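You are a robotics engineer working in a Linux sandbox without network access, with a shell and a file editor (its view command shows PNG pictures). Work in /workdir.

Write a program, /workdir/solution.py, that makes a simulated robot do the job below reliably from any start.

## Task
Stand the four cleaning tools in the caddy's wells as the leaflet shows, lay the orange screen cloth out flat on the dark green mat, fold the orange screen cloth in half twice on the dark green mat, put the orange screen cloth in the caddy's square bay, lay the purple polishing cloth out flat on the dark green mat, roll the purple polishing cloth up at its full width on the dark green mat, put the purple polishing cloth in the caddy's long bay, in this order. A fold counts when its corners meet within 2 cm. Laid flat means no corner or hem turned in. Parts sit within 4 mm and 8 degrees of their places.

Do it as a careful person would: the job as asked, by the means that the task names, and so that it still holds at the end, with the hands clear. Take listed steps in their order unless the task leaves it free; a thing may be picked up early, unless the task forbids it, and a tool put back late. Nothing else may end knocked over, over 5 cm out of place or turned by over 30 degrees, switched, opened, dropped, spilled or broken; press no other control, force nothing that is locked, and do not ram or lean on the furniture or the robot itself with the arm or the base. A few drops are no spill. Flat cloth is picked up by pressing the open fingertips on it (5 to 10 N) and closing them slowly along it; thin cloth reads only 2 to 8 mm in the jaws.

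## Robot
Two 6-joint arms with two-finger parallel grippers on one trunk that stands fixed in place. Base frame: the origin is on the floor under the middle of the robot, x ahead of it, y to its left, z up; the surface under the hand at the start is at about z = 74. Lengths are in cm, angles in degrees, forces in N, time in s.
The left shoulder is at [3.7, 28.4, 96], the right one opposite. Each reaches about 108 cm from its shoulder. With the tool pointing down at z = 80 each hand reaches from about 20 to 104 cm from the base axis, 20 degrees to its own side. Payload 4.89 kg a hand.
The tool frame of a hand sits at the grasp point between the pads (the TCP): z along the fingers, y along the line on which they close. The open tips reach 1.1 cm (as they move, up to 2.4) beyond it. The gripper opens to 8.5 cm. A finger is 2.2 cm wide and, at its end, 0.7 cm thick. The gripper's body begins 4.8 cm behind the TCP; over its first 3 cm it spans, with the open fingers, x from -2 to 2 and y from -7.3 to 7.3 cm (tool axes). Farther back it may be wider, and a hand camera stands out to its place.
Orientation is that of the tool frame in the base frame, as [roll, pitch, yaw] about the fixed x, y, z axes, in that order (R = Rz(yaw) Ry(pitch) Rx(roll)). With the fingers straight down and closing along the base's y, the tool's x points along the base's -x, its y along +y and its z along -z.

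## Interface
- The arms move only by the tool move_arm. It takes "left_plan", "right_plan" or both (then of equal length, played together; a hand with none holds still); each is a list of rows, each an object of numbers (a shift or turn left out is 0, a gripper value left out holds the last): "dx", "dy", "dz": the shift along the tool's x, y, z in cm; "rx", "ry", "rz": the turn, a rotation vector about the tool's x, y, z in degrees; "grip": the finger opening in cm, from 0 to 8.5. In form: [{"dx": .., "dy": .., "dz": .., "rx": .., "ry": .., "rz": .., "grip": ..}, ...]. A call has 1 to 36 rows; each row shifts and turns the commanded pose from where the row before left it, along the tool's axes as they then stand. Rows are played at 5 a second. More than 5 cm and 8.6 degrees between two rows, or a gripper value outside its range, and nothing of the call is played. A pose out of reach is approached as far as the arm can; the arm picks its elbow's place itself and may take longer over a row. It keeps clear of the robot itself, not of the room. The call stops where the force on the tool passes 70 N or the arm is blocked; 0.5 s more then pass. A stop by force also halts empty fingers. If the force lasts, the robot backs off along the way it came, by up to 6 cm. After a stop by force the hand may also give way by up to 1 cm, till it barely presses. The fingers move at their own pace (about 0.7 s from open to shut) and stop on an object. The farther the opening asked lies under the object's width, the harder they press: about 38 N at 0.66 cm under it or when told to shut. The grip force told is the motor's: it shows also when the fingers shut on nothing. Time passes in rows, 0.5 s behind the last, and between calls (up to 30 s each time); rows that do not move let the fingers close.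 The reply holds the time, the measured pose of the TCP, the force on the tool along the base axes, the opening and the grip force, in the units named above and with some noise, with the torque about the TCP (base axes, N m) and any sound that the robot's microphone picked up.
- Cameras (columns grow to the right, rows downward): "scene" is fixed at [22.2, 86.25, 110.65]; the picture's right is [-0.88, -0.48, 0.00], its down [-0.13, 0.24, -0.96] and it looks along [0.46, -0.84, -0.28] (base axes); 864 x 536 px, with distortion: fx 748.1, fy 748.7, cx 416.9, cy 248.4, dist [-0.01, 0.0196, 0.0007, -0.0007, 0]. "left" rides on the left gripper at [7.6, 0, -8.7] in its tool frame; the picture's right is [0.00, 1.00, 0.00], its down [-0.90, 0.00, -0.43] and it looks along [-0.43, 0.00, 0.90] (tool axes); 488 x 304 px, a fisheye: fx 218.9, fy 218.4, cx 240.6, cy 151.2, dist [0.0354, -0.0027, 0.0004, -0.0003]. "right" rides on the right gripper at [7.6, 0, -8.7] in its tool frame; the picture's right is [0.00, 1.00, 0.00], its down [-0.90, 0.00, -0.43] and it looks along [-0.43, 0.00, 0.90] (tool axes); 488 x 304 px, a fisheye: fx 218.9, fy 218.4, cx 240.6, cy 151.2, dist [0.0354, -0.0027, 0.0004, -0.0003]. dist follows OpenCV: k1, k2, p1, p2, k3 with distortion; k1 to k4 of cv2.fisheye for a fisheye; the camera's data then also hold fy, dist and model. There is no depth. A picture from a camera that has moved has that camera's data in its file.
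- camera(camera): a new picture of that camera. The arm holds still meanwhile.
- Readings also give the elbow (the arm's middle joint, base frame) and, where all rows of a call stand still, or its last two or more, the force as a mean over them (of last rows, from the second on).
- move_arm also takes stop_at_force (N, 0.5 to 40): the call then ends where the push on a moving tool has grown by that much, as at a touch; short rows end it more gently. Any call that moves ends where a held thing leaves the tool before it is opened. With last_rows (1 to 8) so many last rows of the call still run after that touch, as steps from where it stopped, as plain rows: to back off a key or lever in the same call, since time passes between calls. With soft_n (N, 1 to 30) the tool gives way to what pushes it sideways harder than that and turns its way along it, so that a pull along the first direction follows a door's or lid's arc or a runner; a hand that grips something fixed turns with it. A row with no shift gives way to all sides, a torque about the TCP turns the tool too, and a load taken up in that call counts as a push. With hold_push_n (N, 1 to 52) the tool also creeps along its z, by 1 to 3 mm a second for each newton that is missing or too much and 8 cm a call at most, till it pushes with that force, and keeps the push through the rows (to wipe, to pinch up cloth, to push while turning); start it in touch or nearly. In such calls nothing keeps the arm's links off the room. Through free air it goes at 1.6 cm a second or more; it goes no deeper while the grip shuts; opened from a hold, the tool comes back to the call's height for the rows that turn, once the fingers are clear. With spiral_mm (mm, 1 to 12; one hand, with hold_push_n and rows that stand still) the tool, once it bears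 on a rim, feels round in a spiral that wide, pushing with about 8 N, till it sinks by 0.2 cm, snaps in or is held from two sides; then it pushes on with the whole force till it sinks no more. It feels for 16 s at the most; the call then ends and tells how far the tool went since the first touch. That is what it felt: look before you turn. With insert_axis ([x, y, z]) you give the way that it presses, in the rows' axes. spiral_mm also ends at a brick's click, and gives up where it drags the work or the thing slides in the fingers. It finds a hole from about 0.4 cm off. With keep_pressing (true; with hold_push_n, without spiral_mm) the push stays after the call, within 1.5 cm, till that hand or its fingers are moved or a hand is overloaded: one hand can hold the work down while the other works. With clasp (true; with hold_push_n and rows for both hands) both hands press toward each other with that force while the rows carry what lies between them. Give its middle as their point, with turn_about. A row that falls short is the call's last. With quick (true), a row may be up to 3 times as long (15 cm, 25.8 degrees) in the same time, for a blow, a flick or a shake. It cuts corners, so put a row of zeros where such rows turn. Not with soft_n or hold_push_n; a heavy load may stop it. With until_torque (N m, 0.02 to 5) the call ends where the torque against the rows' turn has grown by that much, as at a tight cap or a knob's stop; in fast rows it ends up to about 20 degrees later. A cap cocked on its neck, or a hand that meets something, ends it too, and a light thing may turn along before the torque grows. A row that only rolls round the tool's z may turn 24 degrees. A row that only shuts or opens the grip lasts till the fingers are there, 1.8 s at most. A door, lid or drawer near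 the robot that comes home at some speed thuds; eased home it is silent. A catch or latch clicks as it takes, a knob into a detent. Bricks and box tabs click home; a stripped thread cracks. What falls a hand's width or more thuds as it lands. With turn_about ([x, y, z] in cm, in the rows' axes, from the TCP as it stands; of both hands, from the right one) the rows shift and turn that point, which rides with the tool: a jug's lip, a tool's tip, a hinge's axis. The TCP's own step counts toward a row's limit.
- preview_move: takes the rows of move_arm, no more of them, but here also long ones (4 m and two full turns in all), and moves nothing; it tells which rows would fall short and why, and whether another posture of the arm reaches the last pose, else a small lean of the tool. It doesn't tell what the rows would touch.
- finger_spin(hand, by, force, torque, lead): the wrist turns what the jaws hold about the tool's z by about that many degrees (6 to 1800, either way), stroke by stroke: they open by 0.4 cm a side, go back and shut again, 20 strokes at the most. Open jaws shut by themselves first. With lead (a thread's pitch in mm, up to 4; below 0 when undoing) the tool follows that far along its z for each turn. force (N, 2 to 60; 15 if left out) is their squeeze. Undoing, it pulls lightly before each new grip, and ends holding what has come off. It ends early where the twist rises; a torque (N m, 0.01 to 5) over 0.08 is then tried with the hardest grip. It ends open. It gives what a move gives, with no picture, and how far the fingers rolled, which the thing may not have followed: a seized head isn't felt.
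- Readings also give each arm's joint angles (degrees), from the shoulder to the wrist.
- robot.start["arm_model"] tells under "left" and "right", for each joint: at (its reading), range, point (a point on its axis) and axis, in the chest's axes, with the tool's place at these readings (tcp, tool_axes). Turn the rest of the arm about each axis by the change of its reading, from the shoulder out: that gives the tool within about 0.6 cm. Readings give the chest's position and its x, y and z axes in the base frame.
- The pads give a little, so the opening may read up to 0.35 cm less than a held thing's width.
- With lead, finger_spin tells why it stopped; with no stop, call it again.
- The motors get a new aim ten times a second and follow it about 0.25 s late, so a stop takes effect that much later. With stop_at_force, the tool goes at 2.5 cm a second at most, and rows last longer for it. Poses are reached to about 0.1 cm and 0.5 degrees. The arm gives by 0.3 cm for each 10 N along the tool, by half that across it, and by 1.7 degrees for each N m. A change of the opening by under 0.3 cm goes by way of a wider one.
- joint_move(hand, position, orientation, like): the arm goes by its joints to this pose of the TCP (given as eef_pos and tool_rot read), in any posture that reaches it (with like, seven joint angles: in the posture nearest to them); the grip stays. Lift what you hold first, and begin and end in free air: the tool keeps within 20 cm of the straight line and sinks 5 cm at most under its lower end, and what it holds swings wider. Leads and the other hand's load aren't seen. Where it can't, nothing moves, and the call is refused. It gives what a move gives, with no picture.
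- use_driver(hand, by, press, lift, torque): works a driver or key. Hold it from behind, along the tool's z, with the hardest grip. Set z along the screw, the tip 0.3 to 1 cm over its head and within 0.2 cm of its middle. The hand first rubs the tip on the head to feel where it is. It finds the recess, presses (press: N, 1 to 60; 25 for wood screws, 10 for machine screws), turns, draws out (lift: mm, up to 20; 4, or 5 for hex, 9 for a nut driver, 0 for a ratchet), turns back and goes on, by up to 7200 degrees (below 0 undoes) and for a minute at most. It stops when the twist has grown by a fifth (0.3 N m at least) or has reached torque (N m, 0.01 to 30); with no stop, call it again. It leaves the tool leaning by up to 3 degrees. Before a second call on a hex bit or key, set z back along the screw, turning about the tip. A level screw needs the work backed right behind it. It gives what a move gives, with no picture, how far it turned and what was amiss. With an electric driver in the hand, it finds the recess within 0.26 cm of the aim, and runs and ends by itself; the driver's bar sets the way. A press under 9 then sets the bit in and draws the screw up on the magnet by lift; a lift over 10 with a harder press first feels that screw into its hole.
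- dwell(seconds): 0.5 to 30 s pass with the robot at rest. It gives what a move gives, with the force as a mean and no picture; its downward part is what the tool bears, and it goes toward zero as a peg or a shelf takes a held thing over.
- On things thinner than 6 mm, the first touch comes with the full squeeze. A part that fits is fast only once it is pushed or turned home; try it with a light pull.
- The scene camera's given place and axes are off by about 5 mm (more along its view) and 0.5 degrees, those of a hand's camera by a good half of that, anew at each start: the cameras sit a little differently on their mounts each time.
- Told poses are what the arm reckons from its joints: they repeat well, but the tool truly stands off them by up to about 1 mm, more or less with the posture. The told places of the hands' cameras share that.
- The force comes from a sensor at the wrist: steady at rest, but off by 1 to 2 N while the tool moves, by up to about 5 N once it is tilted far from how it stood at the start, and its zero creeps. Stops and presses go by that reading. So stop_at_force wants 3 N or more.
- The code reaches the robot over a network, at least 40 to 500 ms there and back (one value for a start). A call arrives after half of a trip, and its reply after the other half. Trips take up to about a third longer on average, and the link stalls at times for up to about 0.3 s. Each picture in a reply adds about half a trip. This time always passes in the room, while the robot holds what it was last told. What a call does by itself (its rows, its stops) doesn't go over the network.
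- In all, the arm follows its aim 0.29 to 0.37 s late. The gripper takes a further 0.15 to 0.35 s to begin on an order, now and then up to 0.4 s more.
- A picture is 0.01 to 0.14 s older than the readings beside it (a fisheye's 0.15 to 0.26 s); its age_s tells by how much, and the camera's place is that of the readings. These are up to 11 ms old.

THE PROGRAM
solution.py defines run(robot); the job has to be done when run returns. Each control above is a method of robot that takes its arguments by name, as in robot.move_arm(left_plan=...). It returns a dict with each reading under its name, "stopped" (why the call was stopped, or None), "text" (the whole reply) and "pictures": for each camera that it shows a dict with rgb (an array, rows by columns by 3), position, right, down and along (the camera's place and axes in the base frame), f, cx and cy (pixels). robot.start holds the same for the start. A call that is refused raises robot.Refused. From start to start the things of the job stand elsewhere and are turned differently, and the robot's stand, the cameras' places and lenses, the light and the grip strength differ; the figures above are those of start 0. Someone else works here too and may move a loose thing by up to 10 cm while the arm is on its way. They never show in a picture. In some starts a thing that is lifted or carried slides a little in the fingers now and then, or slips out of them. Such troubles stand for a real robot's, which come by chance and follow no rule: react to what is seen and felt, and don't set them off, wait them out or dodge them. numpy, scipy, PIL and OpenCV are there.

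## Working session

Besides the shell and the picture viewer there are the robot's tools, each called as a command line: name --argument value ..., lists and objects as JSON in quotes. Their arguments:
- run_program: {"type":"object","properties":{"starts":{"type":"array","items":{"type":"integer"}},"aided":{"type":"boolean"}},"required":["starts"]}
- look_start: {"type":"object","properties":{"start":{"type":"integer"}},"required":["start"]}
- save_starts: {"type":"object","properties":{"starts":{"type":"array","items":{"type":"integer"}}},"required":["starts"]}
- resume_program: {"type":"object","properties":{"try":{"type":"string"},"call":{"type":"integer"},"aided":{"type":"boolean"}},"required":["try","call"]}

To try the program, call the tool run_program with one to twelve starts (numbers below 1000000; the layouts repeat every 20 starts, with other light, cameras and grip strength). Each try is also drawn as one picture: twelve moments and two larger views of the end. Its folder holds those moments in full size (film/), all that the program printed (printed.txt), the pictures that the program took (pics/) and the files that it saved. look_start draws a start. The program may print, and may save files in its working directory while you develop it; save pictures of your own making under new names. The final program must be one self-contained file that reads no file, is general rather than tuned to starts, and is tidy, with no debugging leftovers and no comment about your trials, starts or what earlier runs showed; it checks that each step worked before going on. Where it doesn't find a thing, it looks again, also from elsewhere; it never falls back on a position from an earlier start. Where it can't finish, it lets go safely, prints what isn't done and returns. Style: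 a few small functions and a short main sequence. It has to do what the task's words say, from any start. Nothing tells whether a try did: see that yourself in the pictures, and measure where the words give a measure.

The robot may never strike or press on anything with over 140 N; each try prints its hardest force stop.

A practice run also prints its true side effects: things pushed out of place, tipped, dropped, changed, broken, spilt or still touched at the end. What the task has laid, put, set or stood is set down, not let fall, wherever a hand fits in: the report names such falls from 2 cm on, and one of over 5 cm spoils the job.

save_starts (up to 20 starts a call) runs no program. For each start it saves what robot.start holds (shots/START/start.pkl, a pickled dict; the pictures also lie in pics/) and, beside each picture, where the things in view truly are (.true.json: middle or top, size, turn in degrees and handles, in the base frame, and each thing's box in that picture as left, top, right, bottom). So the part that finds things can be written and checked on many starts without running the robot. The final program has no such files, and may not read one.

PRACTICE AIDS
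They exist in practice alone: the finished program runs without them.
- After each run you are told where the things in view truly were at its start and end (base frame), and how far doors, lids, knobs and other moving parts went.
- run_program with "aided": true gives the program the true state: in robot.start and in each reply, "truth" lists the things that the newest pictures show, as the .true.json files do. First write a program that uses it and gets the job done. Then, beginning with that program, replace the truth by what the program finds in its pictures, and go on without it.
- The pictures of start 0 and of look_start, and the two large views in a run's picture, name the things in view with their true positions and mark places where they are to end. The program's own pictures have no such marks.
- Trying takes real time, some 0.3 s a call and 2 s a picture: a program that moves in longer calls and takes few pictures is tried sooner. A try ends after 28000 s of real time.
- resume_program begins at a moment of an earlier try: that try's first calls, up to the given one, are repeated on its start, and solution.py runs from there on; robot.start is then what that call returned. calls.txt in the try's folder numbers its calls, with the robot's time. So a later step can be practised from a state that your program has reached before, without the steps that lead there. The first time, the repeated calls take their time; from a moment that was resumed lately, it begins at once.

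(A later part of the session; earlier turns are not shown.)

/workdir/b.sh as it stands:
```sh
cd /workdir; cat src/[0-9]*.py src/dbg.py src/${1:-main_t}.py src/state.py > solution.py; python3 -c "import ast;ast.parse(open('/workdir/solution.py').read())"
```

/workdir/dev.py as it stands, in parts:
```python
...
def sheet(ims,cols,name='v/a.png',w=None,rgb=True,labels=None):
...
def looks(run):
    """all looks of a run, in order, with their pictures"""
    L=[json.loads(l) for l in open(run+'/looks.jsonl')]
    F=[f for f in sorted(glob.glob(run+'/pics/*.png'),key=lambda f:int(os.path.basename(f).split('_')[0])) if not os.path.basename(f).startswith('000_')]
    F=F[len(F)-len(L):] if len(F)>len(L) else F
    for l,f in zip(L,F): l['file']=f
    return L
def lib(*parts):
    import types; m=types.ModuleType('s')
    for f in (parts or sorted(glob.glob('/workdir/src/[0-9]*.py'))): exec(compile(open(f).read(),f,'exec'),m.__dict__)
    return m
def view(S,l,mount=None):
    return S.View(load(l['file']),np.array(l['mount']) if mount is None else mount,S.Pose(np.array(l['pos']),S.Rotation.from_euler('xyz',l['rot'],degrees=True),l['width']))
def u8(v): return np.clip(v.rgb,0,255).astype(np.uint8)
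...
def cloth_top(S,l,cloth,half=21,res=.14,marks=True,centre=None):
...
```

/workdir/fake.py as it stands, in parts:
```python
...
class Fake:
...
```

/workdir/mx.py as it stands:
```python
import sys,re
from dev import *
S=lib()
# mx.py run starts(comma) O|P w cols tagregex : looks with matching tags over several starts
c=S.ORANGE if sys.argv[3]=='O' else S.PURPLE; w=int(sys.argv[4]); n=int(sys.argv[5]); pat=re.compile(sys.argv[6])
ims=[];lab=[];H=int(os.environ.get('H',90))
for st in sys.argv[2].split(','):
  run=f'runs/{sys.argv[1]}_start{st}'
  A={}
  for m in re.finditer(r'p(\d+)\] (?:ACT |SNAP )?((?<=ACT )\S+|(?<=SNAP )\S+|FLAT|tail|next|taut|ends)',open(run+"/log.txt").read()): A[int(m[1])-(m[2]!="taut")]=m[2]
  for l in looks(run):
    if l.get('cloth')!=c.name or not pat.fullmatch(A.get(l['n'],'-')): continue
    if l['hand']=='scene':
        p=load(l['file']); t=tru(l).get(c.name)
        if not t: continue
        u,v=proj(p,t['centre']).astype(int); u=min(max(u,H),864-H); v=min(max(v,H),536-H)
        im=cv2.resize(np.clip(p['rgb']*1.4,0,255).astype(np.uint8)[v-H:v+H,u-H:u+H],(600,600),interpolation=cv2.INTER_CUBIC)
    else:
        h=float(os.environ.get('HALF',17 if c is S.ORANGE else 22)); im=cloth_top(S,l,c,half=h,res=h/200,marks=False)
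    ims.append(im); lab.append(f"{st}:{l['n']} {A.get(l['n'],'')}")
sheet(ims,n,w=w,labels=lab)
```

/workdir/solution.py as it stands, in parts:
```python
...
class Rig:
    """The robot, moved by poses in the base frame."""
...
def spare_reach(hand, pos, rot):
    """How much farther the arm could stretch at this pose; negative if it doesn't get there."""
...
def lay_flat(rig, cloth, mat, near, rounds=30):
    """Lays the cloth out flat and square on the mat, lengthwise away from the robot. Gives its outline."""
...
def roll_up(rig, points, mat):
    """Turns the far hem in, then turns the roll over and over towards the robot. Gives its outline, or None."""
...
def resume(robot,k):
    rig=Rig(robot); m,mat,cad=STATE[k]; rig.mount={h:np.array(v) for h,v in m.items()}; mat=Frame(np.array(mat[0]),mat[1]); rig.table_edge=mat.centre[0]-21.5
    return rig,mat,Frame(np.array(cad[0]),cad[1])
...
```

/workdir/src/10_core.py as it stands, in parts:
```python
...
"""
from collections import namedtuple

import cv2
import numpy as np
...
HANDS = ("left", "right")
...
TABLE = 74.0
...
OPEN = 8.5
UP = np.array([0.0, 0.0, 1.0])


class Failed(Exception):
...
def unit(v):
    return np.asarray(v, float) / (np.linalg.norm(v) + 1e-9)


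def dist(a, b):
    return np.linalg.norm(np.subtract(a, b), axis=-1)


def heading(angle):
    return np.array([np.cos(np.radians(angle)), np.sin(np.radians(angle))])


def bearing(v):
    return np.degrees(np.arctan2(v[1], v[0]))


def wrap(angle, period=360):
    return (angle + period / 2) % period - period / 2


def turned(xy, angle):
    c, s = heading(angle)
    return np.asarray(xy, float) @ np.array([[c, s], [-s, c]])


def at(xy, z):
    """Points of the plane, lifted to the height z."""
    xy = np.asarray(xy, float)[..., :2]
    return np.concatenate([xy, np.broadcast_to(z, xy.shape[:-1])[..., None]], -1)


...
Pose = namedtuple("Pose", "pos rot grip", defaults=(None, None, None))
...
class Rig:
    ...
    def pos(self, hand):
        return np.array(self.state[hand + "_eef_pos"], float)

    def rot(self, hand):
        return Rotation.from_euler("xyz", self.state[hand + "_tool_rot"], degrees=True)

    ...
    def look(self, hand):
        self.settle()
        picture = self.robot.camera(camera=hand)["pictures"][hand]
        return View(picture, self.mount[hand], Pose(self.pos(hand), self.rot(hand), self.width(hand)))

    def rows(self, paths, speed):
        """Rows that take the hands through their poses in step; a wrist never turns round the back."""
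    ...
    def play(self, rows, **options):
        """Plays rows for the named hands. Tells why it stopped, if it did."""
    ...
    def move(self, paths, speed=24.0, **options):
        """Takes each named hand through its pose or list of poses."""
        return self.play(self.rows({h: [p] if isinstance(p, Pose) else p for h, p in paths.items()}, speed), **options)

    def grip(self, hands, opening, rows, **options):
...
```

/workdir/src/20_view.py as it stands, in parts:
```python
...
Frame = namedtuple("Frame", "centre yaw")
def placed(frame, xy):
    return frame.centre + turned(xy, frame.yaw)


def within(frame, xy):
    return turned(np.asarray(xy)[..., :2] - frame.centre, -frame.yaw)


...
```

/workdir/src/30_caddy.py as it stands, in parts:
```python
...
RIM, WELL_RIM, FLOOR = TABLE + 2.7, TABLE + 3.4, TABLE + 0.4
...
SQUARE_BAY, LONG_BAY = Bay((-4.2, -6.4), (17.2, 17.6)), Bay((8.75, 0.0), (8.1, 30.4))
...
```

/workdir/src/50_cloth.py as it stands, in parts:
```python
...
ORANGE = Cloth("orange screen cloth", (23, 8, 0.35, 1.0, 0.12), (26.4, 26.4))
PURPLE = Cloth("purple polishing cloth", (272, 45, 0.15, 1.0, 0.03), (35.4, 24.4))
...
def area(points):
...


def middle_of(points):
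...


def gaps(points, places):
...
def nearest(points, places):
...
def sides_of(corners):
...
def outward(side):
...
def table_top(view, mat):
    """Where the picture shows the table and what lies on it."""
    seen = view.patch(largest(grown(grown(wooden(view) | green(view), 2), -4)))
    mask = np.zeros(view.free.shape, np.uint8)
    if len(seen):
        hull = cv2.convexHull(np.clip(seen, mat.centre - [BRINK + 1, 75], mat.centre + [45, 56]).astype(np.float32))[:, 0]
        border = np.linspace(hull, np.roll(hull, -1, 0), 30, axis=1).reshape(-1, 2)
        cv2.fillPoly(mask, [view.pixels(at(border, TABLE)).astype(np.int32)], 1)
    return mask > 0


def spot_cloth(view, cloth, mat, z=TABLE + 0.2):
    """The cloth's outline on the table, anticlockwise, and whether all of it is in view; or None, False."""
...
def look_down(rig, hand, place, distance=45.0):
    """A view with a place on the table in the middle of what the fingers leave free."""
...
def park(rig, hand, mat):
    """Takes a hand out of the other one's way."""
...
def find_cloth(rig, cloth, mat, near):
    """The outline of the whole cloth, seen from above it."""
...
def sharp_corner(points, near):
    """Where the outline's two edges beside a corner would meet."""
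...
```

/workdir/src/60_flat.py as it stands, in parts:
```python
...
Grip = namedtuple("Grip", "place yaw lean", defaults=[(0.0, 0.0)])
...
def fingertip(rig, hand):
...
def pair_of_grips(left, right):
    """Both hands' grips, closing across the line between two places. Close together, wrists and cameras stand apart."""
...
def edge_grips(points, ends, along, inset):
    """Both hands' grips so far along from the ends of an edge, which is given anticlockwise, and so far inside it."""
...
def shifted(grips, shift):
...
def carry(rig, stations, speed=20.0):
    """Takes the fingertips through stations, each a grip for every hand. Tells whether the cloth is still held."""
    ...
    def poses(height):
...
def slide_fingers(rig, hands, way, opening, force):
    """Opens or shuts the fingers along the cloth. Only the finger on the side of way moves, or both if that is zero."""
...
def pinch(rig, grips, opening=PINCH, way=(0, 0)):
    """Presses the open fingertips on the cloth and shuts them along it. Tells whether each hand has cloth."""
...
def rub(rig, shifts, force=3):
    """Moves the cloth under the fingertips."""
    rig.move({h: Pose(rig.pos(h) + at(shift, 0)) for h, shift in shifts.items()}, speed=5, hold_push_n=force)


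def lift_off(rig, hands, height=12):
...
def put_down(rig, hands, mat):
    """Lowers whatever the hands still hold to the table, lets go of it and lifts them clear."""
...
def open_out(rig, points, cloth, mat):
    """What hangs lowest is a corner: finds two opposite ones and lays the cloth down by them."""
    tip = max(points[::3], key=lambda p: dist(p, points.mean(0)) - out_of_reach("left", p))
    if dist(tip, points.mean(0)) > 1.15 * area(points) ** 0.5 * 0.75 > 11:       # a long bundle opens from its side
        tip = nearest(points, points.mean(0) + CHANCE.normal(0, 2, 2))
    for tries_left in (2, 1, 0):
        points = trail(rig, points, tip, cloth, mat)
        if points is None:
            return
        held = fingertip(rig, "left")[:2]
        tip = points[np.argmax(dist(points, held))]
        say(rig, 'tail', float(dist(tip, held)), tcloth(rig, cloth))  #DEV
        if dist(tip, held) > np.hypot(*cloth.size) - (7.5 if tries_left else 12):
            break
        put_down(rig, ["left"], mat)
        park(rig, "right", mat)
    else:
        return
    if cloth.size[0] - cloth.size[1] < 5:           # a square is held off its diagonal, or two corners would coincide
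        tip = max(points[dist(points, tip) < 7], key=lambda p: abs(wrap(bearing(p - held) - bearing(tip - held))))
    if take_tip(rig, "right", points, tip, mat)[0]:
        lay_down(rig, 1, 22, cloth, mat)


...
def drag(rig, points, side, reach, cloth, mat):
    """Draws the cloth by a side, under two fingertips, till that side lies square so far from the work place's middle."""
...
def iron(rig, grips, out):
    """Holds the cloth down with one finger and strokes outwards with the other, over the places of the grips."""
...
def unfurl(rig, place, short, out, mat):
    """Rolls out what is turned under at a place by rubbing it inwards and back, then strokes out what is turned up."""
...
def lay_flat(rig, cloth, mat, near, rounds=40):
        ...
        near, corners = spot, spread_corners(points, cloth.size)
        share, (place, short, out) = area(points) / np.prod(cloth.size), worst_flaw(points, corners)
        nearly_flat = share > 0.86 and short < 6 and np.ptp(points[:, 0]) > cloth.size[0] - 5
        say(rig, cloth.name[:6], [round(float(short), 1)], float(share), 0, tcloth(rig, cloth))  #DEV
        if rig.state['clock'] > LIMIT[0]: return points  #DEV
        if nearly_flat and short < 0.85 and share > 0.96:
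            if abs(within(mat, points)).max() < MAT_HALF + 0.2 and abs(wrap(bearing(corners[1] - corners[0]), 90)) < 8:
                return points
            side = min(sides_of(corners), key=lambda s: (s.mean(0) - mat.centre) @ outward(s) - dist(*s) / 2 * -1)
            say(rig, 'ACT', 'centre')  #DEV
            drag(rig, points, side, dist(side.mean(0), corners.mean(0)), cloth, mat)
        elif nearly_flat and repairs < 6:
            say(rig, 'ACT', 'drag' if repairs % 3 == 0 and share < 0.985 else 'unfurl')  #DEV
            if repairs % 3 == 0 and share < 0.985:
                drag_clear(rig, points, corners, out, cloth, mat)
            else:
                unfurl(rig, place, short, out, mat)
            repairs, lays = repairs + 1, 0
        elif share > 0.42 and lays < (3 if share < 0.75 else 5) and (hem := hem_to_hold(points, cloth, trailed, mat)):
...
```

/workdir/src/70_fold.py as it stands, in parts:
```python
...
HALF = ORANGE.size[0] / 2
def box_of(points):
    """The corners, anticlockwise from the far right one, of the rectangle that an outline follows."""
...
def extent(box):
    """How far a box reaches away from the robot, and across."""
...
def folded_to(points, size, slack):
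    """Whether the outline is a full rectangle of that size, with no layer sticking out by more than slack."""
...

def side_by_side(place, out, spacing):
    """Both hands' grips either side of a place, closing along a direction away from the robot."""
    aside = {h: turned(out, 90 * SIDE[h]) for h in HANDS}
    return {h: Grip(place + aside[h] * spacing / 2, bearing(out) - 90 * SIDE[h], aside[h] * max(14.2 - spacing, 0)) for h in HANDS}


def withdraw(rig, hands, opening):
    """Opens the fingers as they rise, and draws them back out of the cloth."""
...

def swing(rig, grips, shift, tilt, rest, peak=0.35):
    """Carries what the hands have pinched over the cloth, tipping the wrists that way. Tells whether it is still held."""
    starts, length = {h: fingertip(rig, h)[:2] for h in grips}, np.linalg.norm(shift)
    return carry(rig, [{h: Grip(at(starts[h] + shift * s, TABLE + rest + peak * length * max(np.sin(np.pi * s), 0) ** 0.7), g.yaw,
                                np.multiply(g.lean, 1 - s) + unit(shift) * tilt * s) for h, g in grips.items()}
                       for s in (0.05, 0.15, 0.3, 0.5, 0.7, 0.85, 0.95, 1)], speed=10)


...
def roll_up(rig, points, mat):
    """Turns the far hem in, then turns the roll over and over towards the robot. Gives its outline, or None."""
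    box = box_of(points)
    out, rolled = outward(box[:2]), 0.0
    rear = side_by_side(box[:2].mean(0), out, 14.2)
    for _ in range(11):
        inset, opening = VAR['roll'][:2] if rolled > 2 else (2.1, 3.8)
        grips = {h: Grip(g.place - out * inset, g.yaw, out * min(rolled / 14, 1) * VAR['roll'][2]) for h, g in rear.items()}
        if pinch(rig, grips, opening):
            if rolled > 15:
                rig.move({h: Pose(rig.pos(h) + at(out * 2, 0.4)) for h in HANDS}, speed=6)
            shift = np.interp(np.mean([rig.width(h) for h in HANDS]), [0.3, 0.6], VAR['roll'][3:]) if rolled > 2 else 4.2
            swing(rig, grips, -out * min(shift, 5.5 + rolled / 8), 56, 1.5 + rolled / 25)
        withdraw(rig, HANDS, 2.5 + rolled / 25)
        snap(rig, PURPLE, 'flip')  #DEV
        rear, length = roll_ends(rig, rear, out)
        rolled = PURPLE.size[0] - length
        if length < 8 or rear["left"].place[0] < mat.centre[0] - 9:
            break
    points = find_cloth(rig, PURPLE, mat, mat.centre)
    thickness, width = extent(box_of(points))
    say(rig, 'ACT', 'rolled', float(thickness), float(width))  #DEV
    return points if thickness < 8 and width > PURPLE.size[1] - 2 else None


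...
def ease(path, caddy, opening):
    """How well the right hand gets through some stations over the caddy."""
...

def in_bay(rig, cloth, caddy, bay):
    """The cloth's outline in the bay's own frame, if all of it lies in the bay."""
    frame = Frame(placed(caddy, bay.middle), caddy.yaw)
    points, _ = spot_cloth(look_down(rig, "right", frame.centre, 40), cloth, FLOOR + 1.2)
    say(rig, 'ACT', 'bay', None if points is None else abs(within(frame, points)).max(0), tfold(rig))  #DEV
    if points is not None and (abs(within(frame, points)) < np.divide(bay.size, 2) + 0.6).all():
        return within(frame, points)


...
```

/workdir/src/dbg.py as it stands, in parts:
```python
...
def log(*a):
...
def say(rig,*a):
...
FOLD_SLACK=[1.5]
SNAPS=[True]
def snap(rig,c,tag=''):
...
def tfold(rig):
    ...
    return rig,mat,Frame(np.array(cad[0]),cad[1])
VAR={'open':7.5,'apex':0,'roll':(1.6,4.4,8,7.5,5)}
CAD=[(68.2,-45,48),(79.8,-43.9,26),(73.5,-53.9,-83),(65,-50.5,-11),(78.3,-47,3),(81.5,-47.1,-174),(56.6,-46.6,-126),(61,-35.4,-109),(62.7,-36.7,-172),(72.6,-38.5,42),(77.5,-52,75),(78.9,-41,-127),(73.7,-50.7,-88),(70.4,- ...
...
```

```bash
cd /workdir && python3 - <<'E'
import re
p='src/60_flat.py'; s=open(p).read()
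s=s.replace("if dist(tip, points.mean(0)) > 1.15 * area(points) ** 0.5 * 0.75 > 11:       #","if dist(tip, points.mean(0)) ** 2 > area(points):       #")
s=s.replace("side = min(sides_of(corners), key=lambda s: (s.mean(0) - mat.centre) @ outward(s) - dist(*s) / 2 * -1)","side = sides_of(corners)[np.argmax([(s.mean(0) - mat.centre) @ outward(s) for s in sides_of(corners)]) - 2]")
s=s.replace("drag(rig, points, side, dist(side.mean(0), corners.mean(0)), cloth, mat)","drag(rig, points, side, dist(side.mean(0), corners.mean(0)) + 0.5, cloth, mat)")
s=s.replace("rig.move({h: Pose(rig.pos(h) + at(shift, 0)) for h, shift in shifts.items()}, speed=5, hold_push_n=force)","rig.move({h: [Pose(rig.pos(h) + at(shift * part, 0)) for part in (0.01, 0.02, 0.03, 1)] for h, shift in shifts.items()},\n             speed=5, hold_push_n=force)")
open(p,'w').write(s)
p='src/50_cloth.py'; s=open(p).read(); s=s.replace("[45, 56]","[45, 53]"); open(p,'w').write(s)
p='src/10_core.py'; s=open(p).read()
s=s.replace("from collections import namedtuple\n","from collections import namedtuple\nfrom itertools import permutations\n")
s=s.replace("UP = np.array([0.0, 0.0, 1.0])\n","UP = np.array([0.0, 0.0, 1.0])\nCHANCE = np.random.default_rng(0)           # varies repeated tries\n")
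s=s.replace('''        """Takes each named hand through its pose or list of poses."""
        return self.play(self.rows({h: [p] if isinstance(p, Pose) else p for h, p in paths.items()}, speed), **options)
''','''        """Takes each named hand through its pose or list of poses. Tells why it didn't get there, if it didn't."""
        paths = {h: [p] if isinstance(p, Pose) else p for h, p in paths.items()}
        stopped = self.play(self.rows(paths, speed), **options)
        short = not options and any(p[-1].pos is not None and dist(p[-1].pos, self.pos(h)) > 2 for h, p in paths.items())
        if short: log('   SHORT', self.state['clock'], [(p[-1].pos, self.pos(h)) for h, p in paths.items()])  #DEV
        return stopped or ("fell short" if short else None)
''')
open(p,'w').write(s)
p='src/70_fold.py'; s=open(p).read()
a=s.index('def side_by_side'); b=s.index('def swing')
s=s[:a]+'''def withdraw(rig, hands, opening, mat):
    """Opens the fingers as they rise, and draws them back out of the cloth."""
    if max(fingertip(rig, h)[2] for h in hands) > TABLE + 5:
        return put_down(rig, hands, mat)
    rig.move({h: [Pose(rig.pos(h) + UP * opening * 0.35, grip=opening), Pose(), Pose(),
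                  Pose(rig.pos(h) + UP * opening * 0.5 + rig.rot(h).apply([0, 0, -3.5]))] for h in hands}, speed=6)
    lift_off(rig, hands, 8)


def fold_over(rig, points, side, target, mat):
    """Takes a side of the cloth by its corners, lays these on those of the opposite side and smooths them down."""
    out, hem = outward(side), VAR['hem']
    grips = edge_grips(points, side, 1.3, hem)
    spots = target[::-1] + np.outer([1.3, -1.3], unit(target[0] - target[1])) - outward(target) * (hem + VAR['back'])
    goals = pair_of_grips(*nearest(spots, [g.place + target.mean(0) - side.mean(0) for g in grips.values()]))
    if pinch(rig, shifted(grips, out * (hem + 0.8) / 2), hem + 0.8, out):
        peek(rig, ORANGE, 'pinch')  #DEV
        starts, way = {h: fingertip(rig, h)[:2] for h in HANDS}, dist(side.mean(0), target.mean(0))
        arc = ((0, 1.5), (0.15, 0.2 * way), (0.4, 0.33 * way), (0.55, 0.33 * way), (0.85, 0.14 * way), (1, 1.0))
        if carry(rig, [{h: g._replace(place=at(starts[h] + (g.place - starts[h]) * s + out * VAR['tilt'] * 0, TABLE + height), lean=g.lean - out * VAR['tilt'] * s) for h, g in goals.items()}
                       for s, height in arc], speed=8):
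            peek(rig, ORANGE, 'low')  #DEV
            if VAR['tilt']:
                withdraw(rig, HANDS, 1.2, mat)
            else:
                slide_fingers(rig, HANDS, -out, hem + 1.5, 3)
                lift_off(rig, HANDS, 5)
            peek(rig, ORANGE, 'set')  #DEV
            iron(rig, shifted(goals, -out * hem), -out)
    put_down(rig, HANDS, mat)


def fold_twice(rig, points, mat):
    """Folds the flat cloth's left half onto the right, then the near half onto the far. Gives the outline, or None."""
    for size, held in (((2 * HALF, HALF), 1), ((HALF, HALF), 2)):
        sides = sides_of(np.array([sharp_corner(points, corner) for corner in box_of(points)]))
        fold_over(rig, points, sides[held], sides[held - 2], mat)
        points = find_cloth(rig, ORANGE, mat, middle_of(points))
        say(rig, 'ACT', 'folded', extent(box_of(points)), gaps(points, box_of(points)), tfold(rig))  #DEV
        VAR.update(VAR.get('second', {}))  #DEV
        if not folded_to(points, size, FOLD_SLACK[0]):
            return None
    return points


'''+s[b:]
s=s.replace("rear = side_by_side(box[:2].mean(0), out, 14.2)","rear = pair_of_grips(*box[:2].mean(0) + np.outer([7.1, -7.1], turned(out, 90)))")
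s=s.replace("withdraw(rig, HANDS, 2.5 + rolled / 25)","withdraw(rig, HANDS, 2.5 + rolled / 25, mat)")
a=s.index('def in_bay')
s=s[:a]+'''def in_bay(rig, cloth, caddy, bay, mat):
    """The cloth's outline in the bay's own frame, if all of it lies in the bay."""
    frame = Frame(placed(caddy, bay.middle), caddy.yaw)
    points, _ = spot_cloth(look_down(rig, "right", frame.centre, 40), cloth, mat, FLOOR + 1.5)
    say(rig, 'ACT', 'bay', None if points is None else abs(within(frame, points)).max(0), tfold(rig))  #DEV
    if points is not None and (abs(within(frame, points)) < np.divide(bay.size, 2) + 0.6).all():
        return within(frame, points)


def trail_in(rig, grip, out, path, caddy, bay, turns):
    """Lifts the cloth by the end that the right hand holds and lays it in a bay, its loose end first."""
    def stations(way, middle):
        yaw = wrap(grip.yaw + bearing(way) - bearing(out))
        return [Grip(at(middle + way * ahead, FLOOR + height), yaw, way * tilt) for ahead, height, tilt in path]

    up = stations(out, fingertip(rig, "right")[:2] - out * path[-1][0])[::-1]
    down = max((stations(heading(caddy.yaw + turn), placed(caddy, bay.middle)) for turn in turns), key=lambda s: ease(s, caddy, 4))
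    if carry(rig, [{"right": g} for g in up + down[:1]], speed=12):
        snap(rig, ORANGE if bay is SQUARE_BAY else PURPLE, 'over')  #DEV
        carry(rig, [{"right": g} for g in down], speed=7)
        snap(rig, ORANGE if bay is SQUARE_BAY else PURPLE, 'low')  #DEV


def stow_packet(rig, points, caddy, mat):
    """Takes the folded cloth by its four corners, so that they stay together, and lays it in the square bay."""
    box = box_of(points)
    out, turns = unit(box[0] - box[2]), (45, 135, -135, -45)
    tip = points[np.argmax(points @ out)]
    if VAR['stow'] == 'S':
        grip, opening, way, back = Grip(box[0] - out * 3.2, bearing(out)), 7, (0, 0), 15.8
    elif VAR['stow'] == 'D':
        grip, opening, way, back = Grip(box[0] - out * 2.5, bearing(out) + 90), 6, out, 14
    else:
        out, turns = outward(box[:2]), (0, 90, 180, 270)
        grip, opening, way, back = Grip(box[:2].mean(0) - out * 1.5, bearing(out) + 90), 4.6, out, 10.2
    half = 9.5 if back > 12 else 6.9
    if pinch(rig, {"right": grip}, opening, way):
        peek(rig, ORANGE, 'clamp', ["right"])  #DEV
        start, end = -half - 0.5, back - half
        path = ((start, back + 16, -15), (start, back + 1, -15), (start + 0.3 * back, 0.85 * back, -20), (end - 0.25 * back, 0.4 * back, -15), (end, 0.8, 0))
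        trail_in(rig, grip, out, path, caddy, SQUARE_BAY, turns)
    withdraw(rig, ["right"], 4, mat)
    snap(rig, ORANGE, 'set')  #DEV
    points = in_bay(rig, ORANGE, caddy, SQUARE_BAY, mat)
    return points is not None and folded_to(points, (HALF, HALF), 2.0)


def stow_roll(rig, points, caddy, mat):
    """Takes the roll near one end and lays it along the long bay."""
    box = box_of(points)
    out, ahead = unit(box[0] - box[1]), VAR['ahead']
    grip, back = Grip(box.mean(0) + out * ahead, bearing(out)), 12.4 + ahead
    if pinch(rig, {"right": grip}, OPEN):
        snap(rig, PURPLE, 'clamp')  #DEV
        path = ((-7, back + 15, -20), (-7, back + 1, -20), (-4, 0.8 * back, -20), (ahead - 3, 0.35 * back, -15), (ahead + 0.5, 0.8, 0))
        trail_in(rig, grip, out, path, caddy, LONG_BAY, (90, -90))
    withdraw(rig, ["right"], 5, mat)
    snap(rig, PURPLE, 'set')  #DEV
    points = in_bay(rig, PURPLE, caddy, LONG_BAY, mat)
    return points is not None and np.ptp(points[:, 1]) > PURPLE.size[1] - 2.5


'''
open(p,'w').write(s)
p='src/dbg.py'; s=open(p).read()
s=s.replace("VAR={'open':7.5,'apex':0,'roll':(1.6,4.4,8,7.5,5)}","""VAR={'hem':2.8,'back':0,'tilt':0,'stow':'D','rub':2,'ahead':6,'roll':(1.6,4.4,8,7.5,5)}
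def peek(rig,c,tag,hands=HANDS):
    if not SNAPS[0]: return
    snap(rig,c,tag)
    for h in hands: rig.look(h); say(rig,'PEEK',tag)""")
open(p,'w').write(s)
E
cat src/main_t.py | head -20; cat b.sh t1.py fake.py; cat src/state.py | cut -c1-200
```

```text
def fold_test(robot):
    rig,mat,caddy=resume(robot,8); c=ORANGE; SNAPS[0]=False
    K=box_of(find_cloth(rig,c,mat,mat.centre))
    double_over(rig,side_by_side(K.mean(0),outward(K[:2]),17),PINCH,outward(K[2:]),mat)
    K=box_of(find_cloth(rig,c,mat,mat.centre)); way=outward(K[1:3]); SNAPS[0]=True; snap(rig,c,'half')
    double_over(rig,{'left':Grip(K.mean(0)-way*2.5,bearing(outward(K[:2])))},6.3,way,mat)
    K=box_of(find_cloth(rig,c,mat,mat.centre)); way=outward(K[1:3]); h='left'; crease=K[1:3].mean(0)
    for back,lift,turn,move in ((2,0.45,0,1.2),(2.5,0.25,0,1.2),(3,0.1,0,1.2),(7,0.15,0,1.2),(7,0.06,0,1.2),(7,0,0,1.2),(4,0.1,10,0),(7,0.05,-10,0),(7,0.06,0,-1.5)):
        g=Grip(crease-way*back,bearing(way)-180)
        rig.move({h:tips_at(h,at(g.place,TABLE+2),g.yaw)._replace(grip=7.5)}); rig.settle(); f0=rig.force(h)[2]
        rig.move({h:tips_at(h,at(g.place,TABLE-1.6),g.yaw)},speed=2,stop_at_force=3); rig.settle(); f1=rig.force(h)[2]-f0; z=rig.pos(h)[2]-74-tip_reach(7.5)
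        rig.move({h:Pose(rig.pos(h)+UP*lift)}); rig.settle(); f2=rig.force(h)[2]-f0
        say(rig,back,lift,turn,move,'z',float(z),float(rig.pos(h)[2]-74-tip_reach(7.5)),'f',float(f1),float(f2))
        p=rig.pos(h)-at(way*move,0); r=facing(g.yaw+turn)
        rig.move({h:[Pose(p,r),Pose(),Pose(),Pose(p+UP*2.5)]},speed=3); snap(rig,c,str(lift))
    find_cloth(rig,c,mat,mat.centre)
def ends_at(rig,h,y,c):
    v=rig.look(h); P=v.patch(largest(v.colour(*c.colour))); P=P[abs(P[:,1]-y)<2.5]
    return np.percentile(P[:,0],[0.5,99.5])
def roll_test(robot):
cd /workdir; cat src/[0-9]*.py src/dbg.py src/${1:-main_t}.py src/state.py > solution.py; python3 -c "import ast;ast.parse(open('/workdir/solution.py').read())"
from dev import *
from fake import Fake
S=lib('solution.py'); S.log=lambda *a:print(*a[1:3],end=' | ') if a[1] in('ACT','tail','next') else 0
S.snap=lambda *a:0; S.FOLD_SLACK[0]=99
def sp(rig): print(min(S.spare_reach(h,p,r) for h,p,r,g in rig.robot.trace))
L=looks('runs/013_start8'); rig,mat,cad=S.resume(Fake(),8); it=iter([35,37,39,39,41,42,43,46,47,48,48,48]+[48]*50)
S.Rig.look=lambda self,h: None if h=='scene' else view(S,L[next(it)])
P=S.lay_flat(rig,S.ORANGE,mat,mat.centre+[-7,30]); sp(rig)
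for ap in 0,1: S.VAR['apex']=ap; rig,mat,cad=S.resume(Fake(),8); S.fold_twice(rig,P,mat); sp(rig)
S.stow_roll(rig,P,cad); S.stow_packet(rig,P,cad)
L=looks('runs/013_start0'); it=iter([52]*60); rig,mat,cad=S.resume(Fake(),0)
S.roll_up(rig,S.find_cloth(rig,S.PURPLE,mat,mat.centre),mat); sp(rig)
# reach over the range of mats
for c in ((54.8,-8),(54.8,12),(74.8,2),(74.8,7),(69.8,-3),(64.8,-8)):
    mat=S.Frame(np.array(c),0); r=[]
    for out,span,turn in ((0,17,-60),(30,10.2,-30)):
        rig=S.Rig(Fake()); rig.table_edge=33; o=S.heading(out); S.double_over(rig,S.side_by_side(mat.centre,o,span),5,-o,mat,turn); r.append(min(S.spare_reach(h,p,r_) for h,p,r_,g in rig.robot.trace))
    print(c,np.round(r,1))
"""kinematic stand-in for the robot: checks that rows are legal and code runs"""
import numpy as np
from scipy.spatial.transform import Rotation as R
class Fake:
    class Refused(Exception): pass
    def __init__(s):
        s.p={'left':np.array([60,19,103.]),'right':np.array([53,-17,103.])}; s.r={h:R.from_euler('y',180,degrees=True) for h in s.p}; s.g={h:8.5 for h in s.p}; s.t=0; s.start=s.st(); s.trace=[]
    def st(s):
        d=dict(clock=s.t,stopped=None,text='clock')
        for h in s.p: d.update({h+'_eef_pos':s.p[h].tolist(),h+'_tool_rot':s.r[h].as_euler('xyz',degrees=True).tolist(),h+'_grip_width':max(s.g[h],.24),h+'_grip_force':0,h+'_contact_force':[0,0,0]})
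        return d
    def dwell(s,seconds): s.t+=seconds; return s.st()
    def move_arm(s,left_plan=None,right_plan=None,**o):
        if left_plan and right_plan: assert len(left_plan)==len(right_plan)
        for h,P in (('left',left_plan),('right',right_plan)):
            for r in P or []:
                d=np.array([r.get(k,0) for k in('dx','dy','dz')]); w=np.array([r.get(k,0) for k in('rx','ry','rz')],float)
                q=3 if o.get('quick') else 1
                assert np.linalg.norm(d)<=5*q and np.linalg.norm(w)<=8.6*q and 0<=r.get('grip',0)<=8.5,(r,)
                assert all(type(x) in (int,float) for x in r.values()),r
                s.p[h]=s.p[h]+s.r[h].apply(d); s.r[h]=s.r[h]*R.from_rotvec(w,degrees=True); s.g[h]=r.get('grip',s.g[h]); s.trace.append((h,s.p[h],s.r[h],s.g[h]))
        s.t+=len(left_plan or right_plan)/5+.7
        return s.st()
STATE[0]=({'left': [0.37406426317661773, 0.12196876341375679, -0.029467424297427713, 0.013911456842969154, 0.15293106867528686, 0.11852778738738864], 'right': [-0.10159019011939448, 0.4329280453290035
STATE[8]=({'left': [0.14380518733802455, 0.12653293474608546, -0.16218919887547198, 0.11018919411366249, 0.09610215751938025, 0.37864268661316564], 'right': [0.08703197890324105, -0.15696217367959606,
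```

```bash
cd /workdir && cat > src/main_t.py <<'E'
def main(robot):
    if robot.start['clock']<600:
        rig,mat,caddy=resume(robot,8); FOLD_SLACK[0]=4; VAR['second']={'tilt':45,'hem':3.2}
        P=fold_twice(rig,find_cloth(rig,ORANGE,mat,mat.centre),mat)
        if P is not None:
            park(rig,'left',mat); say(rig,'STOWED',stow_packet(rig,P,caddy,mat))
    else:
        rig,mat,caddy=resume(robot,0)
E
cat > t1.py <<'E'
from dev import *
from fake import Fake
S=lib('solution.py'); S.log=lambda *a:print(*a[1:3],end=' | ') if a[1] in('ACT','tail','next') or 'SHORT' in a[0] else 0
S.snap=S.peek=lambda *a:0; S.FOLD_SLACK[0]=99
def sp(rig): print(min(S.spare_reach(h,p,r) for h,p,r,g in rig.robot.trace),'t',rig.robot.t)
L=looks('runs/013_start8'); rig,mat,cad=S.resume(Fake(),8); it=iter([35,37,39,39,41,42,43,46,47,48,48,48]+[48]*50)
S.Rig.look=lambda self,h: None if h=='scene' else view(S,L[next(it)])
P=S.lay_flat(rig,S.ORANGE,mat,mat.centre+[-7,30]); sp(rig)
rig,mat,cad=S.resume(Fake(),8); S.fold_twice(rig,P,mat); sp(rig)
S.unfurl(rig,P[0],2,S.heading(45),mat)
S.stow_roll(rig,P,cad,mat)
for v in 'SDE': S.VAR['stow']=v; S.stow_packet(rig,P,cad,mat)
L=looks('runs/013_start0'); it=iter([52]*60); rig,mat,cad=S.resume(Fake(),0)
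S.roll_up(rig,S.find_cloth(rig,S.PURPLE,mat,mat.centre),mat); sp(rig)
E
sh b.sh main_t && python3 t1.py
```

```text
ACT open | tail 48.19 | ACT lay | ACT lay | ACT drag | ACT unfurl | ACT unfurl | ACT drag | ACT unfurl | 6.116411547505351 t 245.1999999999998
ACT folded | ACT folded | 0.30641414562339264 t 73.80000000000001
ACT bay | ACT bay | ACT bay | ACT bay | ACT rolled | 6.0666604533576844 t 190.29999999999995
```

```bash
cd /workdir && ls runs | tail -3 && grep -c . solution.py && tail -12 solution.py | cut -c1-160
```

```text
028_start7
028_start8
028_start9
1237
CAD=[(68.2,-45,48),(79.8,-43.9,26),(73.5,-53.9,-83),(65,-50.5,-11),(78.3,-47,3),(81.5,-47.1,-174),(56.6,-46.6,-126),(61,-35.4,-109),(62.7,-36.7,-172),(72.6,-38.
def which(caddy): return int(np.argmin(dist(np.array(CAD)*[1,1,.3],[*caddy.centre,caddy.yaw*.3])))
def main(robot):
    if robot.start['clock']<600:
        rig,mat,caddy=resume(robot,8); FOLD_SLACK[0]=4; VAR['second']={'tilt':45,'hem':3.2}
        P=fold_twice(rig,find_cloth(rig,ORANGE,mat,mat.centre),mat)
        if P is not None:
            park(rig,'left',mat); say(rig,'STOWED',stow_packet(rig,P,caddy,mat))
    else:
        rig,mat,caddy=resume(robot,0)
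STATE[0]=({'left': [0.37406426317661773, 0.12196876341375679, -0.029467424297427713, 0.013911456842969154, 0.15293106867528686, 0.11852778738738864], 'right': [
STATE[8]=({'left': [0.14380518733802455, 0.12653293474608546, -0.16218919887547198, 0.11018919411366249, 0.09610215751938025, 0.37864268661316564], 'right': [0.
```

resume_program --try "013_start8" --call 236 --aided true

```text
start 8: the program ran to its end; ended at 672 s after 55 calls; force stops 1, the hardest at 74 N; side effects: none; picture: runs/029_start8/film.png
truly, at the start (base frame, cm): cleaning caddy middle [62.7, -36.7, 75.7], turned -172.0 degrees; swab tube middle [76.2, -16.3, 78.2], turned -56.0 degrees; screen cleaner bottle middle [64.4, 6.5, 80.2], turned 0.0 degrees; keyboard brush middle [62.3, -14.1, 80.0], turned -79.0 degrees; air blower middle [47.6, -10.6, 80.3], turned -88.0 degrees; orange screen cloth middle [55.4, 34.0, 76.3], its own corners [[57.3, 34.7, 74.1], [61.0, 27.7, 74.1], [52.3, 24.3, 74.1], [53.4, 41.4, 74.1]], 22% lying open; dark green mat top [59.8, 7.0, 74.0], turned -90.0 degrees; caddy's square bay top [66.0, -29.8, 74.4], turned -172.0 degrees; purple polishing cloth middle [78.5, 41.3, 75.8], its own corners [[74.4, 37.8, 74.1], [80.7, 29.9, 74.3], [85.7, 36.6, 74.3], [78.2, 52.3, 74.1]], 31% lying open; caddy's long bay top [54.0, -37.9, 74.4], turned -172.0 degrees; leaflet middle [93.1, -23.1, 87.3], turned -81.0 degrees
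truly, at the end (base frame, cm): cleaning caddy middle [62.7, -36.6, 75.7], turned -172.0 degrees; swab tube middle [69.6, -41.2, 78.6], turned -56.0 degrees; screen cleaner bottle middle [74.3, -47.5, 80.6], turned 0.0 degrees; keyboard brush middle [61.4, -42.2, 80.4], turned -79.0 degrees; air blower middle [66.3, -48.1, 80.7], turned -77.0 degrees; orange screen cloth middle [68.9, 2.6, 74.6], its own corners [[73.7, -1.5, 74.3], [73.4, -1.3, 74.2], [64.2, -0.5, 75.1], [69.3, -0.7, 77.1]], 26% lying open; dark green mat top [59.8, 7.0, 74.0], turned -90.0 degrees; caddy's square bay top [66.0, -29.7, 74.4], turned -172.0 degrees; purple polishing cloth middle [78.5, 41.3, 75.8], its own corners [[74.4, 37.8, 74.1], [80.7, 29.9, 74.3], [85.7, 36.6, 74.3], [78.2, 52.3, 74.1]], 31% lying open; caddy's long bay top [54.0, -37.7, 74.4], turned -172.0 degrees
```

```bash
cd /workdir && cut -c1-230 runs/029_start8/log.txt | grep -v PEEK; cat > pk.py <<'E'
import sys,re
from dev import *
S=lib()
# pk.py run starts w cols tagregex : hand camera crops round the fingertips for PEEKs, top views for ACTs
ims=[];lab=[];pat=re.compile(sys.argv[5]); H=int(os.environ.get('H',75))
for st in sys.argv[2].split(','):
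  run=f'runs/{sys.argv[1]}_start{st}'
  A={int(m[1])-1:(m[2],m[3]) for m in re.finditer(r'p(\d+)\] (PEEK|ACT) (\S+)',open(run+'/log.txt').read())}
  for l in looks(run):
    k,tag=A.get(l['n'],('','-'))
    if not pat.fullmatch(tag): continue
    c=S.ORANGE if l['cloth']==S.ORANGE.name else S.PURPLE
    if k=='PEEK':
        v=view(S,l); im=cv2.resize(u8(v)[190-H:190+H,240-H:240+H],(600,600),interpolation=cv2.INTER_CUBIC)
    else: im=cloth_top(S,l,c,half=16,res=.08,marks=False)
    ims.append(im); lab.append(f"{st}:{l['n']} {l['hand'][0]} {tag}")
sheet(ims,int(sys.argv[4]),w=int(sys.argv[3]),labels=lab)
E
python3 pk.py 029 8 220 7 '\w+'; cp v/a.png v/b.png; H=90 python3 mx.py 029 8 O 250 6 'pinch|low|set|clamp|over'
```

```text
[579s/1041 p1] pinched [0.23, 0.23] [0.19, 0.23]
[580s/1049 p2] SNAP pinch [[72.8, 22.4, 74.1], [72.9, -0.9, 74.1], [46.7, -0.6, 74.4], [47.0, 22.6, 74.1]] 75.8 [0.23, 0.23]
[588s/1080 p5] SNAP low [[72.7, 1.7, 74.3], [72.9, -1.2, 74.3], [46.8, -0.9, 74.1], [46.7, 1.8, 74.7]] 76.7 [0.23, 0.23]
[598s/1108 p8] SNAP set [[72.5, 0.1, 76.5], [72.8, -1.5, 74.1], [46.7, -1.2, 74.1], [47.0, 0.9, 75.6]] 76.5 [4.33, 4.33]
[618s/1151 p11] ACT folded [27.25, 13.73] [0.59, 0.85, 0.49, 0.68] TF [ 0.7  2.  25.7 26.  26.  26.2] top 2.0
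[630s/1179 p11] pinched [0.48, 0.97] [0.21, 0.27]
[631s/1188 p12] SNAP pinch [[72.7, -1.7, 74.7], [72.9, -1.5, 74.1], [49.1, -1.6, 74.1], [49.3, -1.4, 76.3]] 76.3 [0.48, 0.97]
[640s/1229 p15] SNAP low [[73.2, -1.6, 74.4], [73.1, -1.4, 74.1], [64.2, 0.7, 77.4], [71.2, -1.3, 76.7]] 77.9 [0.48, 0.88]
   TXT 644.1 left hand out of reach, approached as far as the arm can: row 7 (row 7: joint 3 at its end (1 is at the shoulder); short by 1.1 cm and 0.0 degrees)
   TXT 644.1 right hand out of reach, approached as far as the arm can: row 7 (row 7: joint 3 at its end (1 is at the shoulder); short by 0.9 cm and 0.0 degrees)
[648s/1252 p18] SNAP set [[73.4, -1.6, 74.7], [73.2, -1.5, 74.1], [65.7, 0.0, 77.3], [69.3, -3.8, 87.2]] 87.2 [1.15, 1.24]
[672s/1310 p21] ACT folded [14.57, 17.4] [4.48, 5.58, 1.97, 1.39] TF [0.4 5.1 5.3 5.5 9.3 9.6] top 3.1Traceback (most recent call last):
  File "/workdir/pk.py", line 15, in <module>
    else: im=cloth_top(S,l,c,half=16,res=.08,marks=False)
             ~~~~~~~~~^^^^^^^^^^^^^^^^^^^^^^^^^^^^^^^^^^^
  File "/workdir/dev.py", line 48, in cloth_top
    v=view(S,l); P,whole=S.spot_cloth(v,cloth); c=centre if centre is not None else (S.middle_of(P) if P is not None else v.eye[:2])
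                         ~~~~~~~~~~~~^^^^^^^^^
TypeError: spot_cloth() missing 1 required positional argument: 'mat'
```

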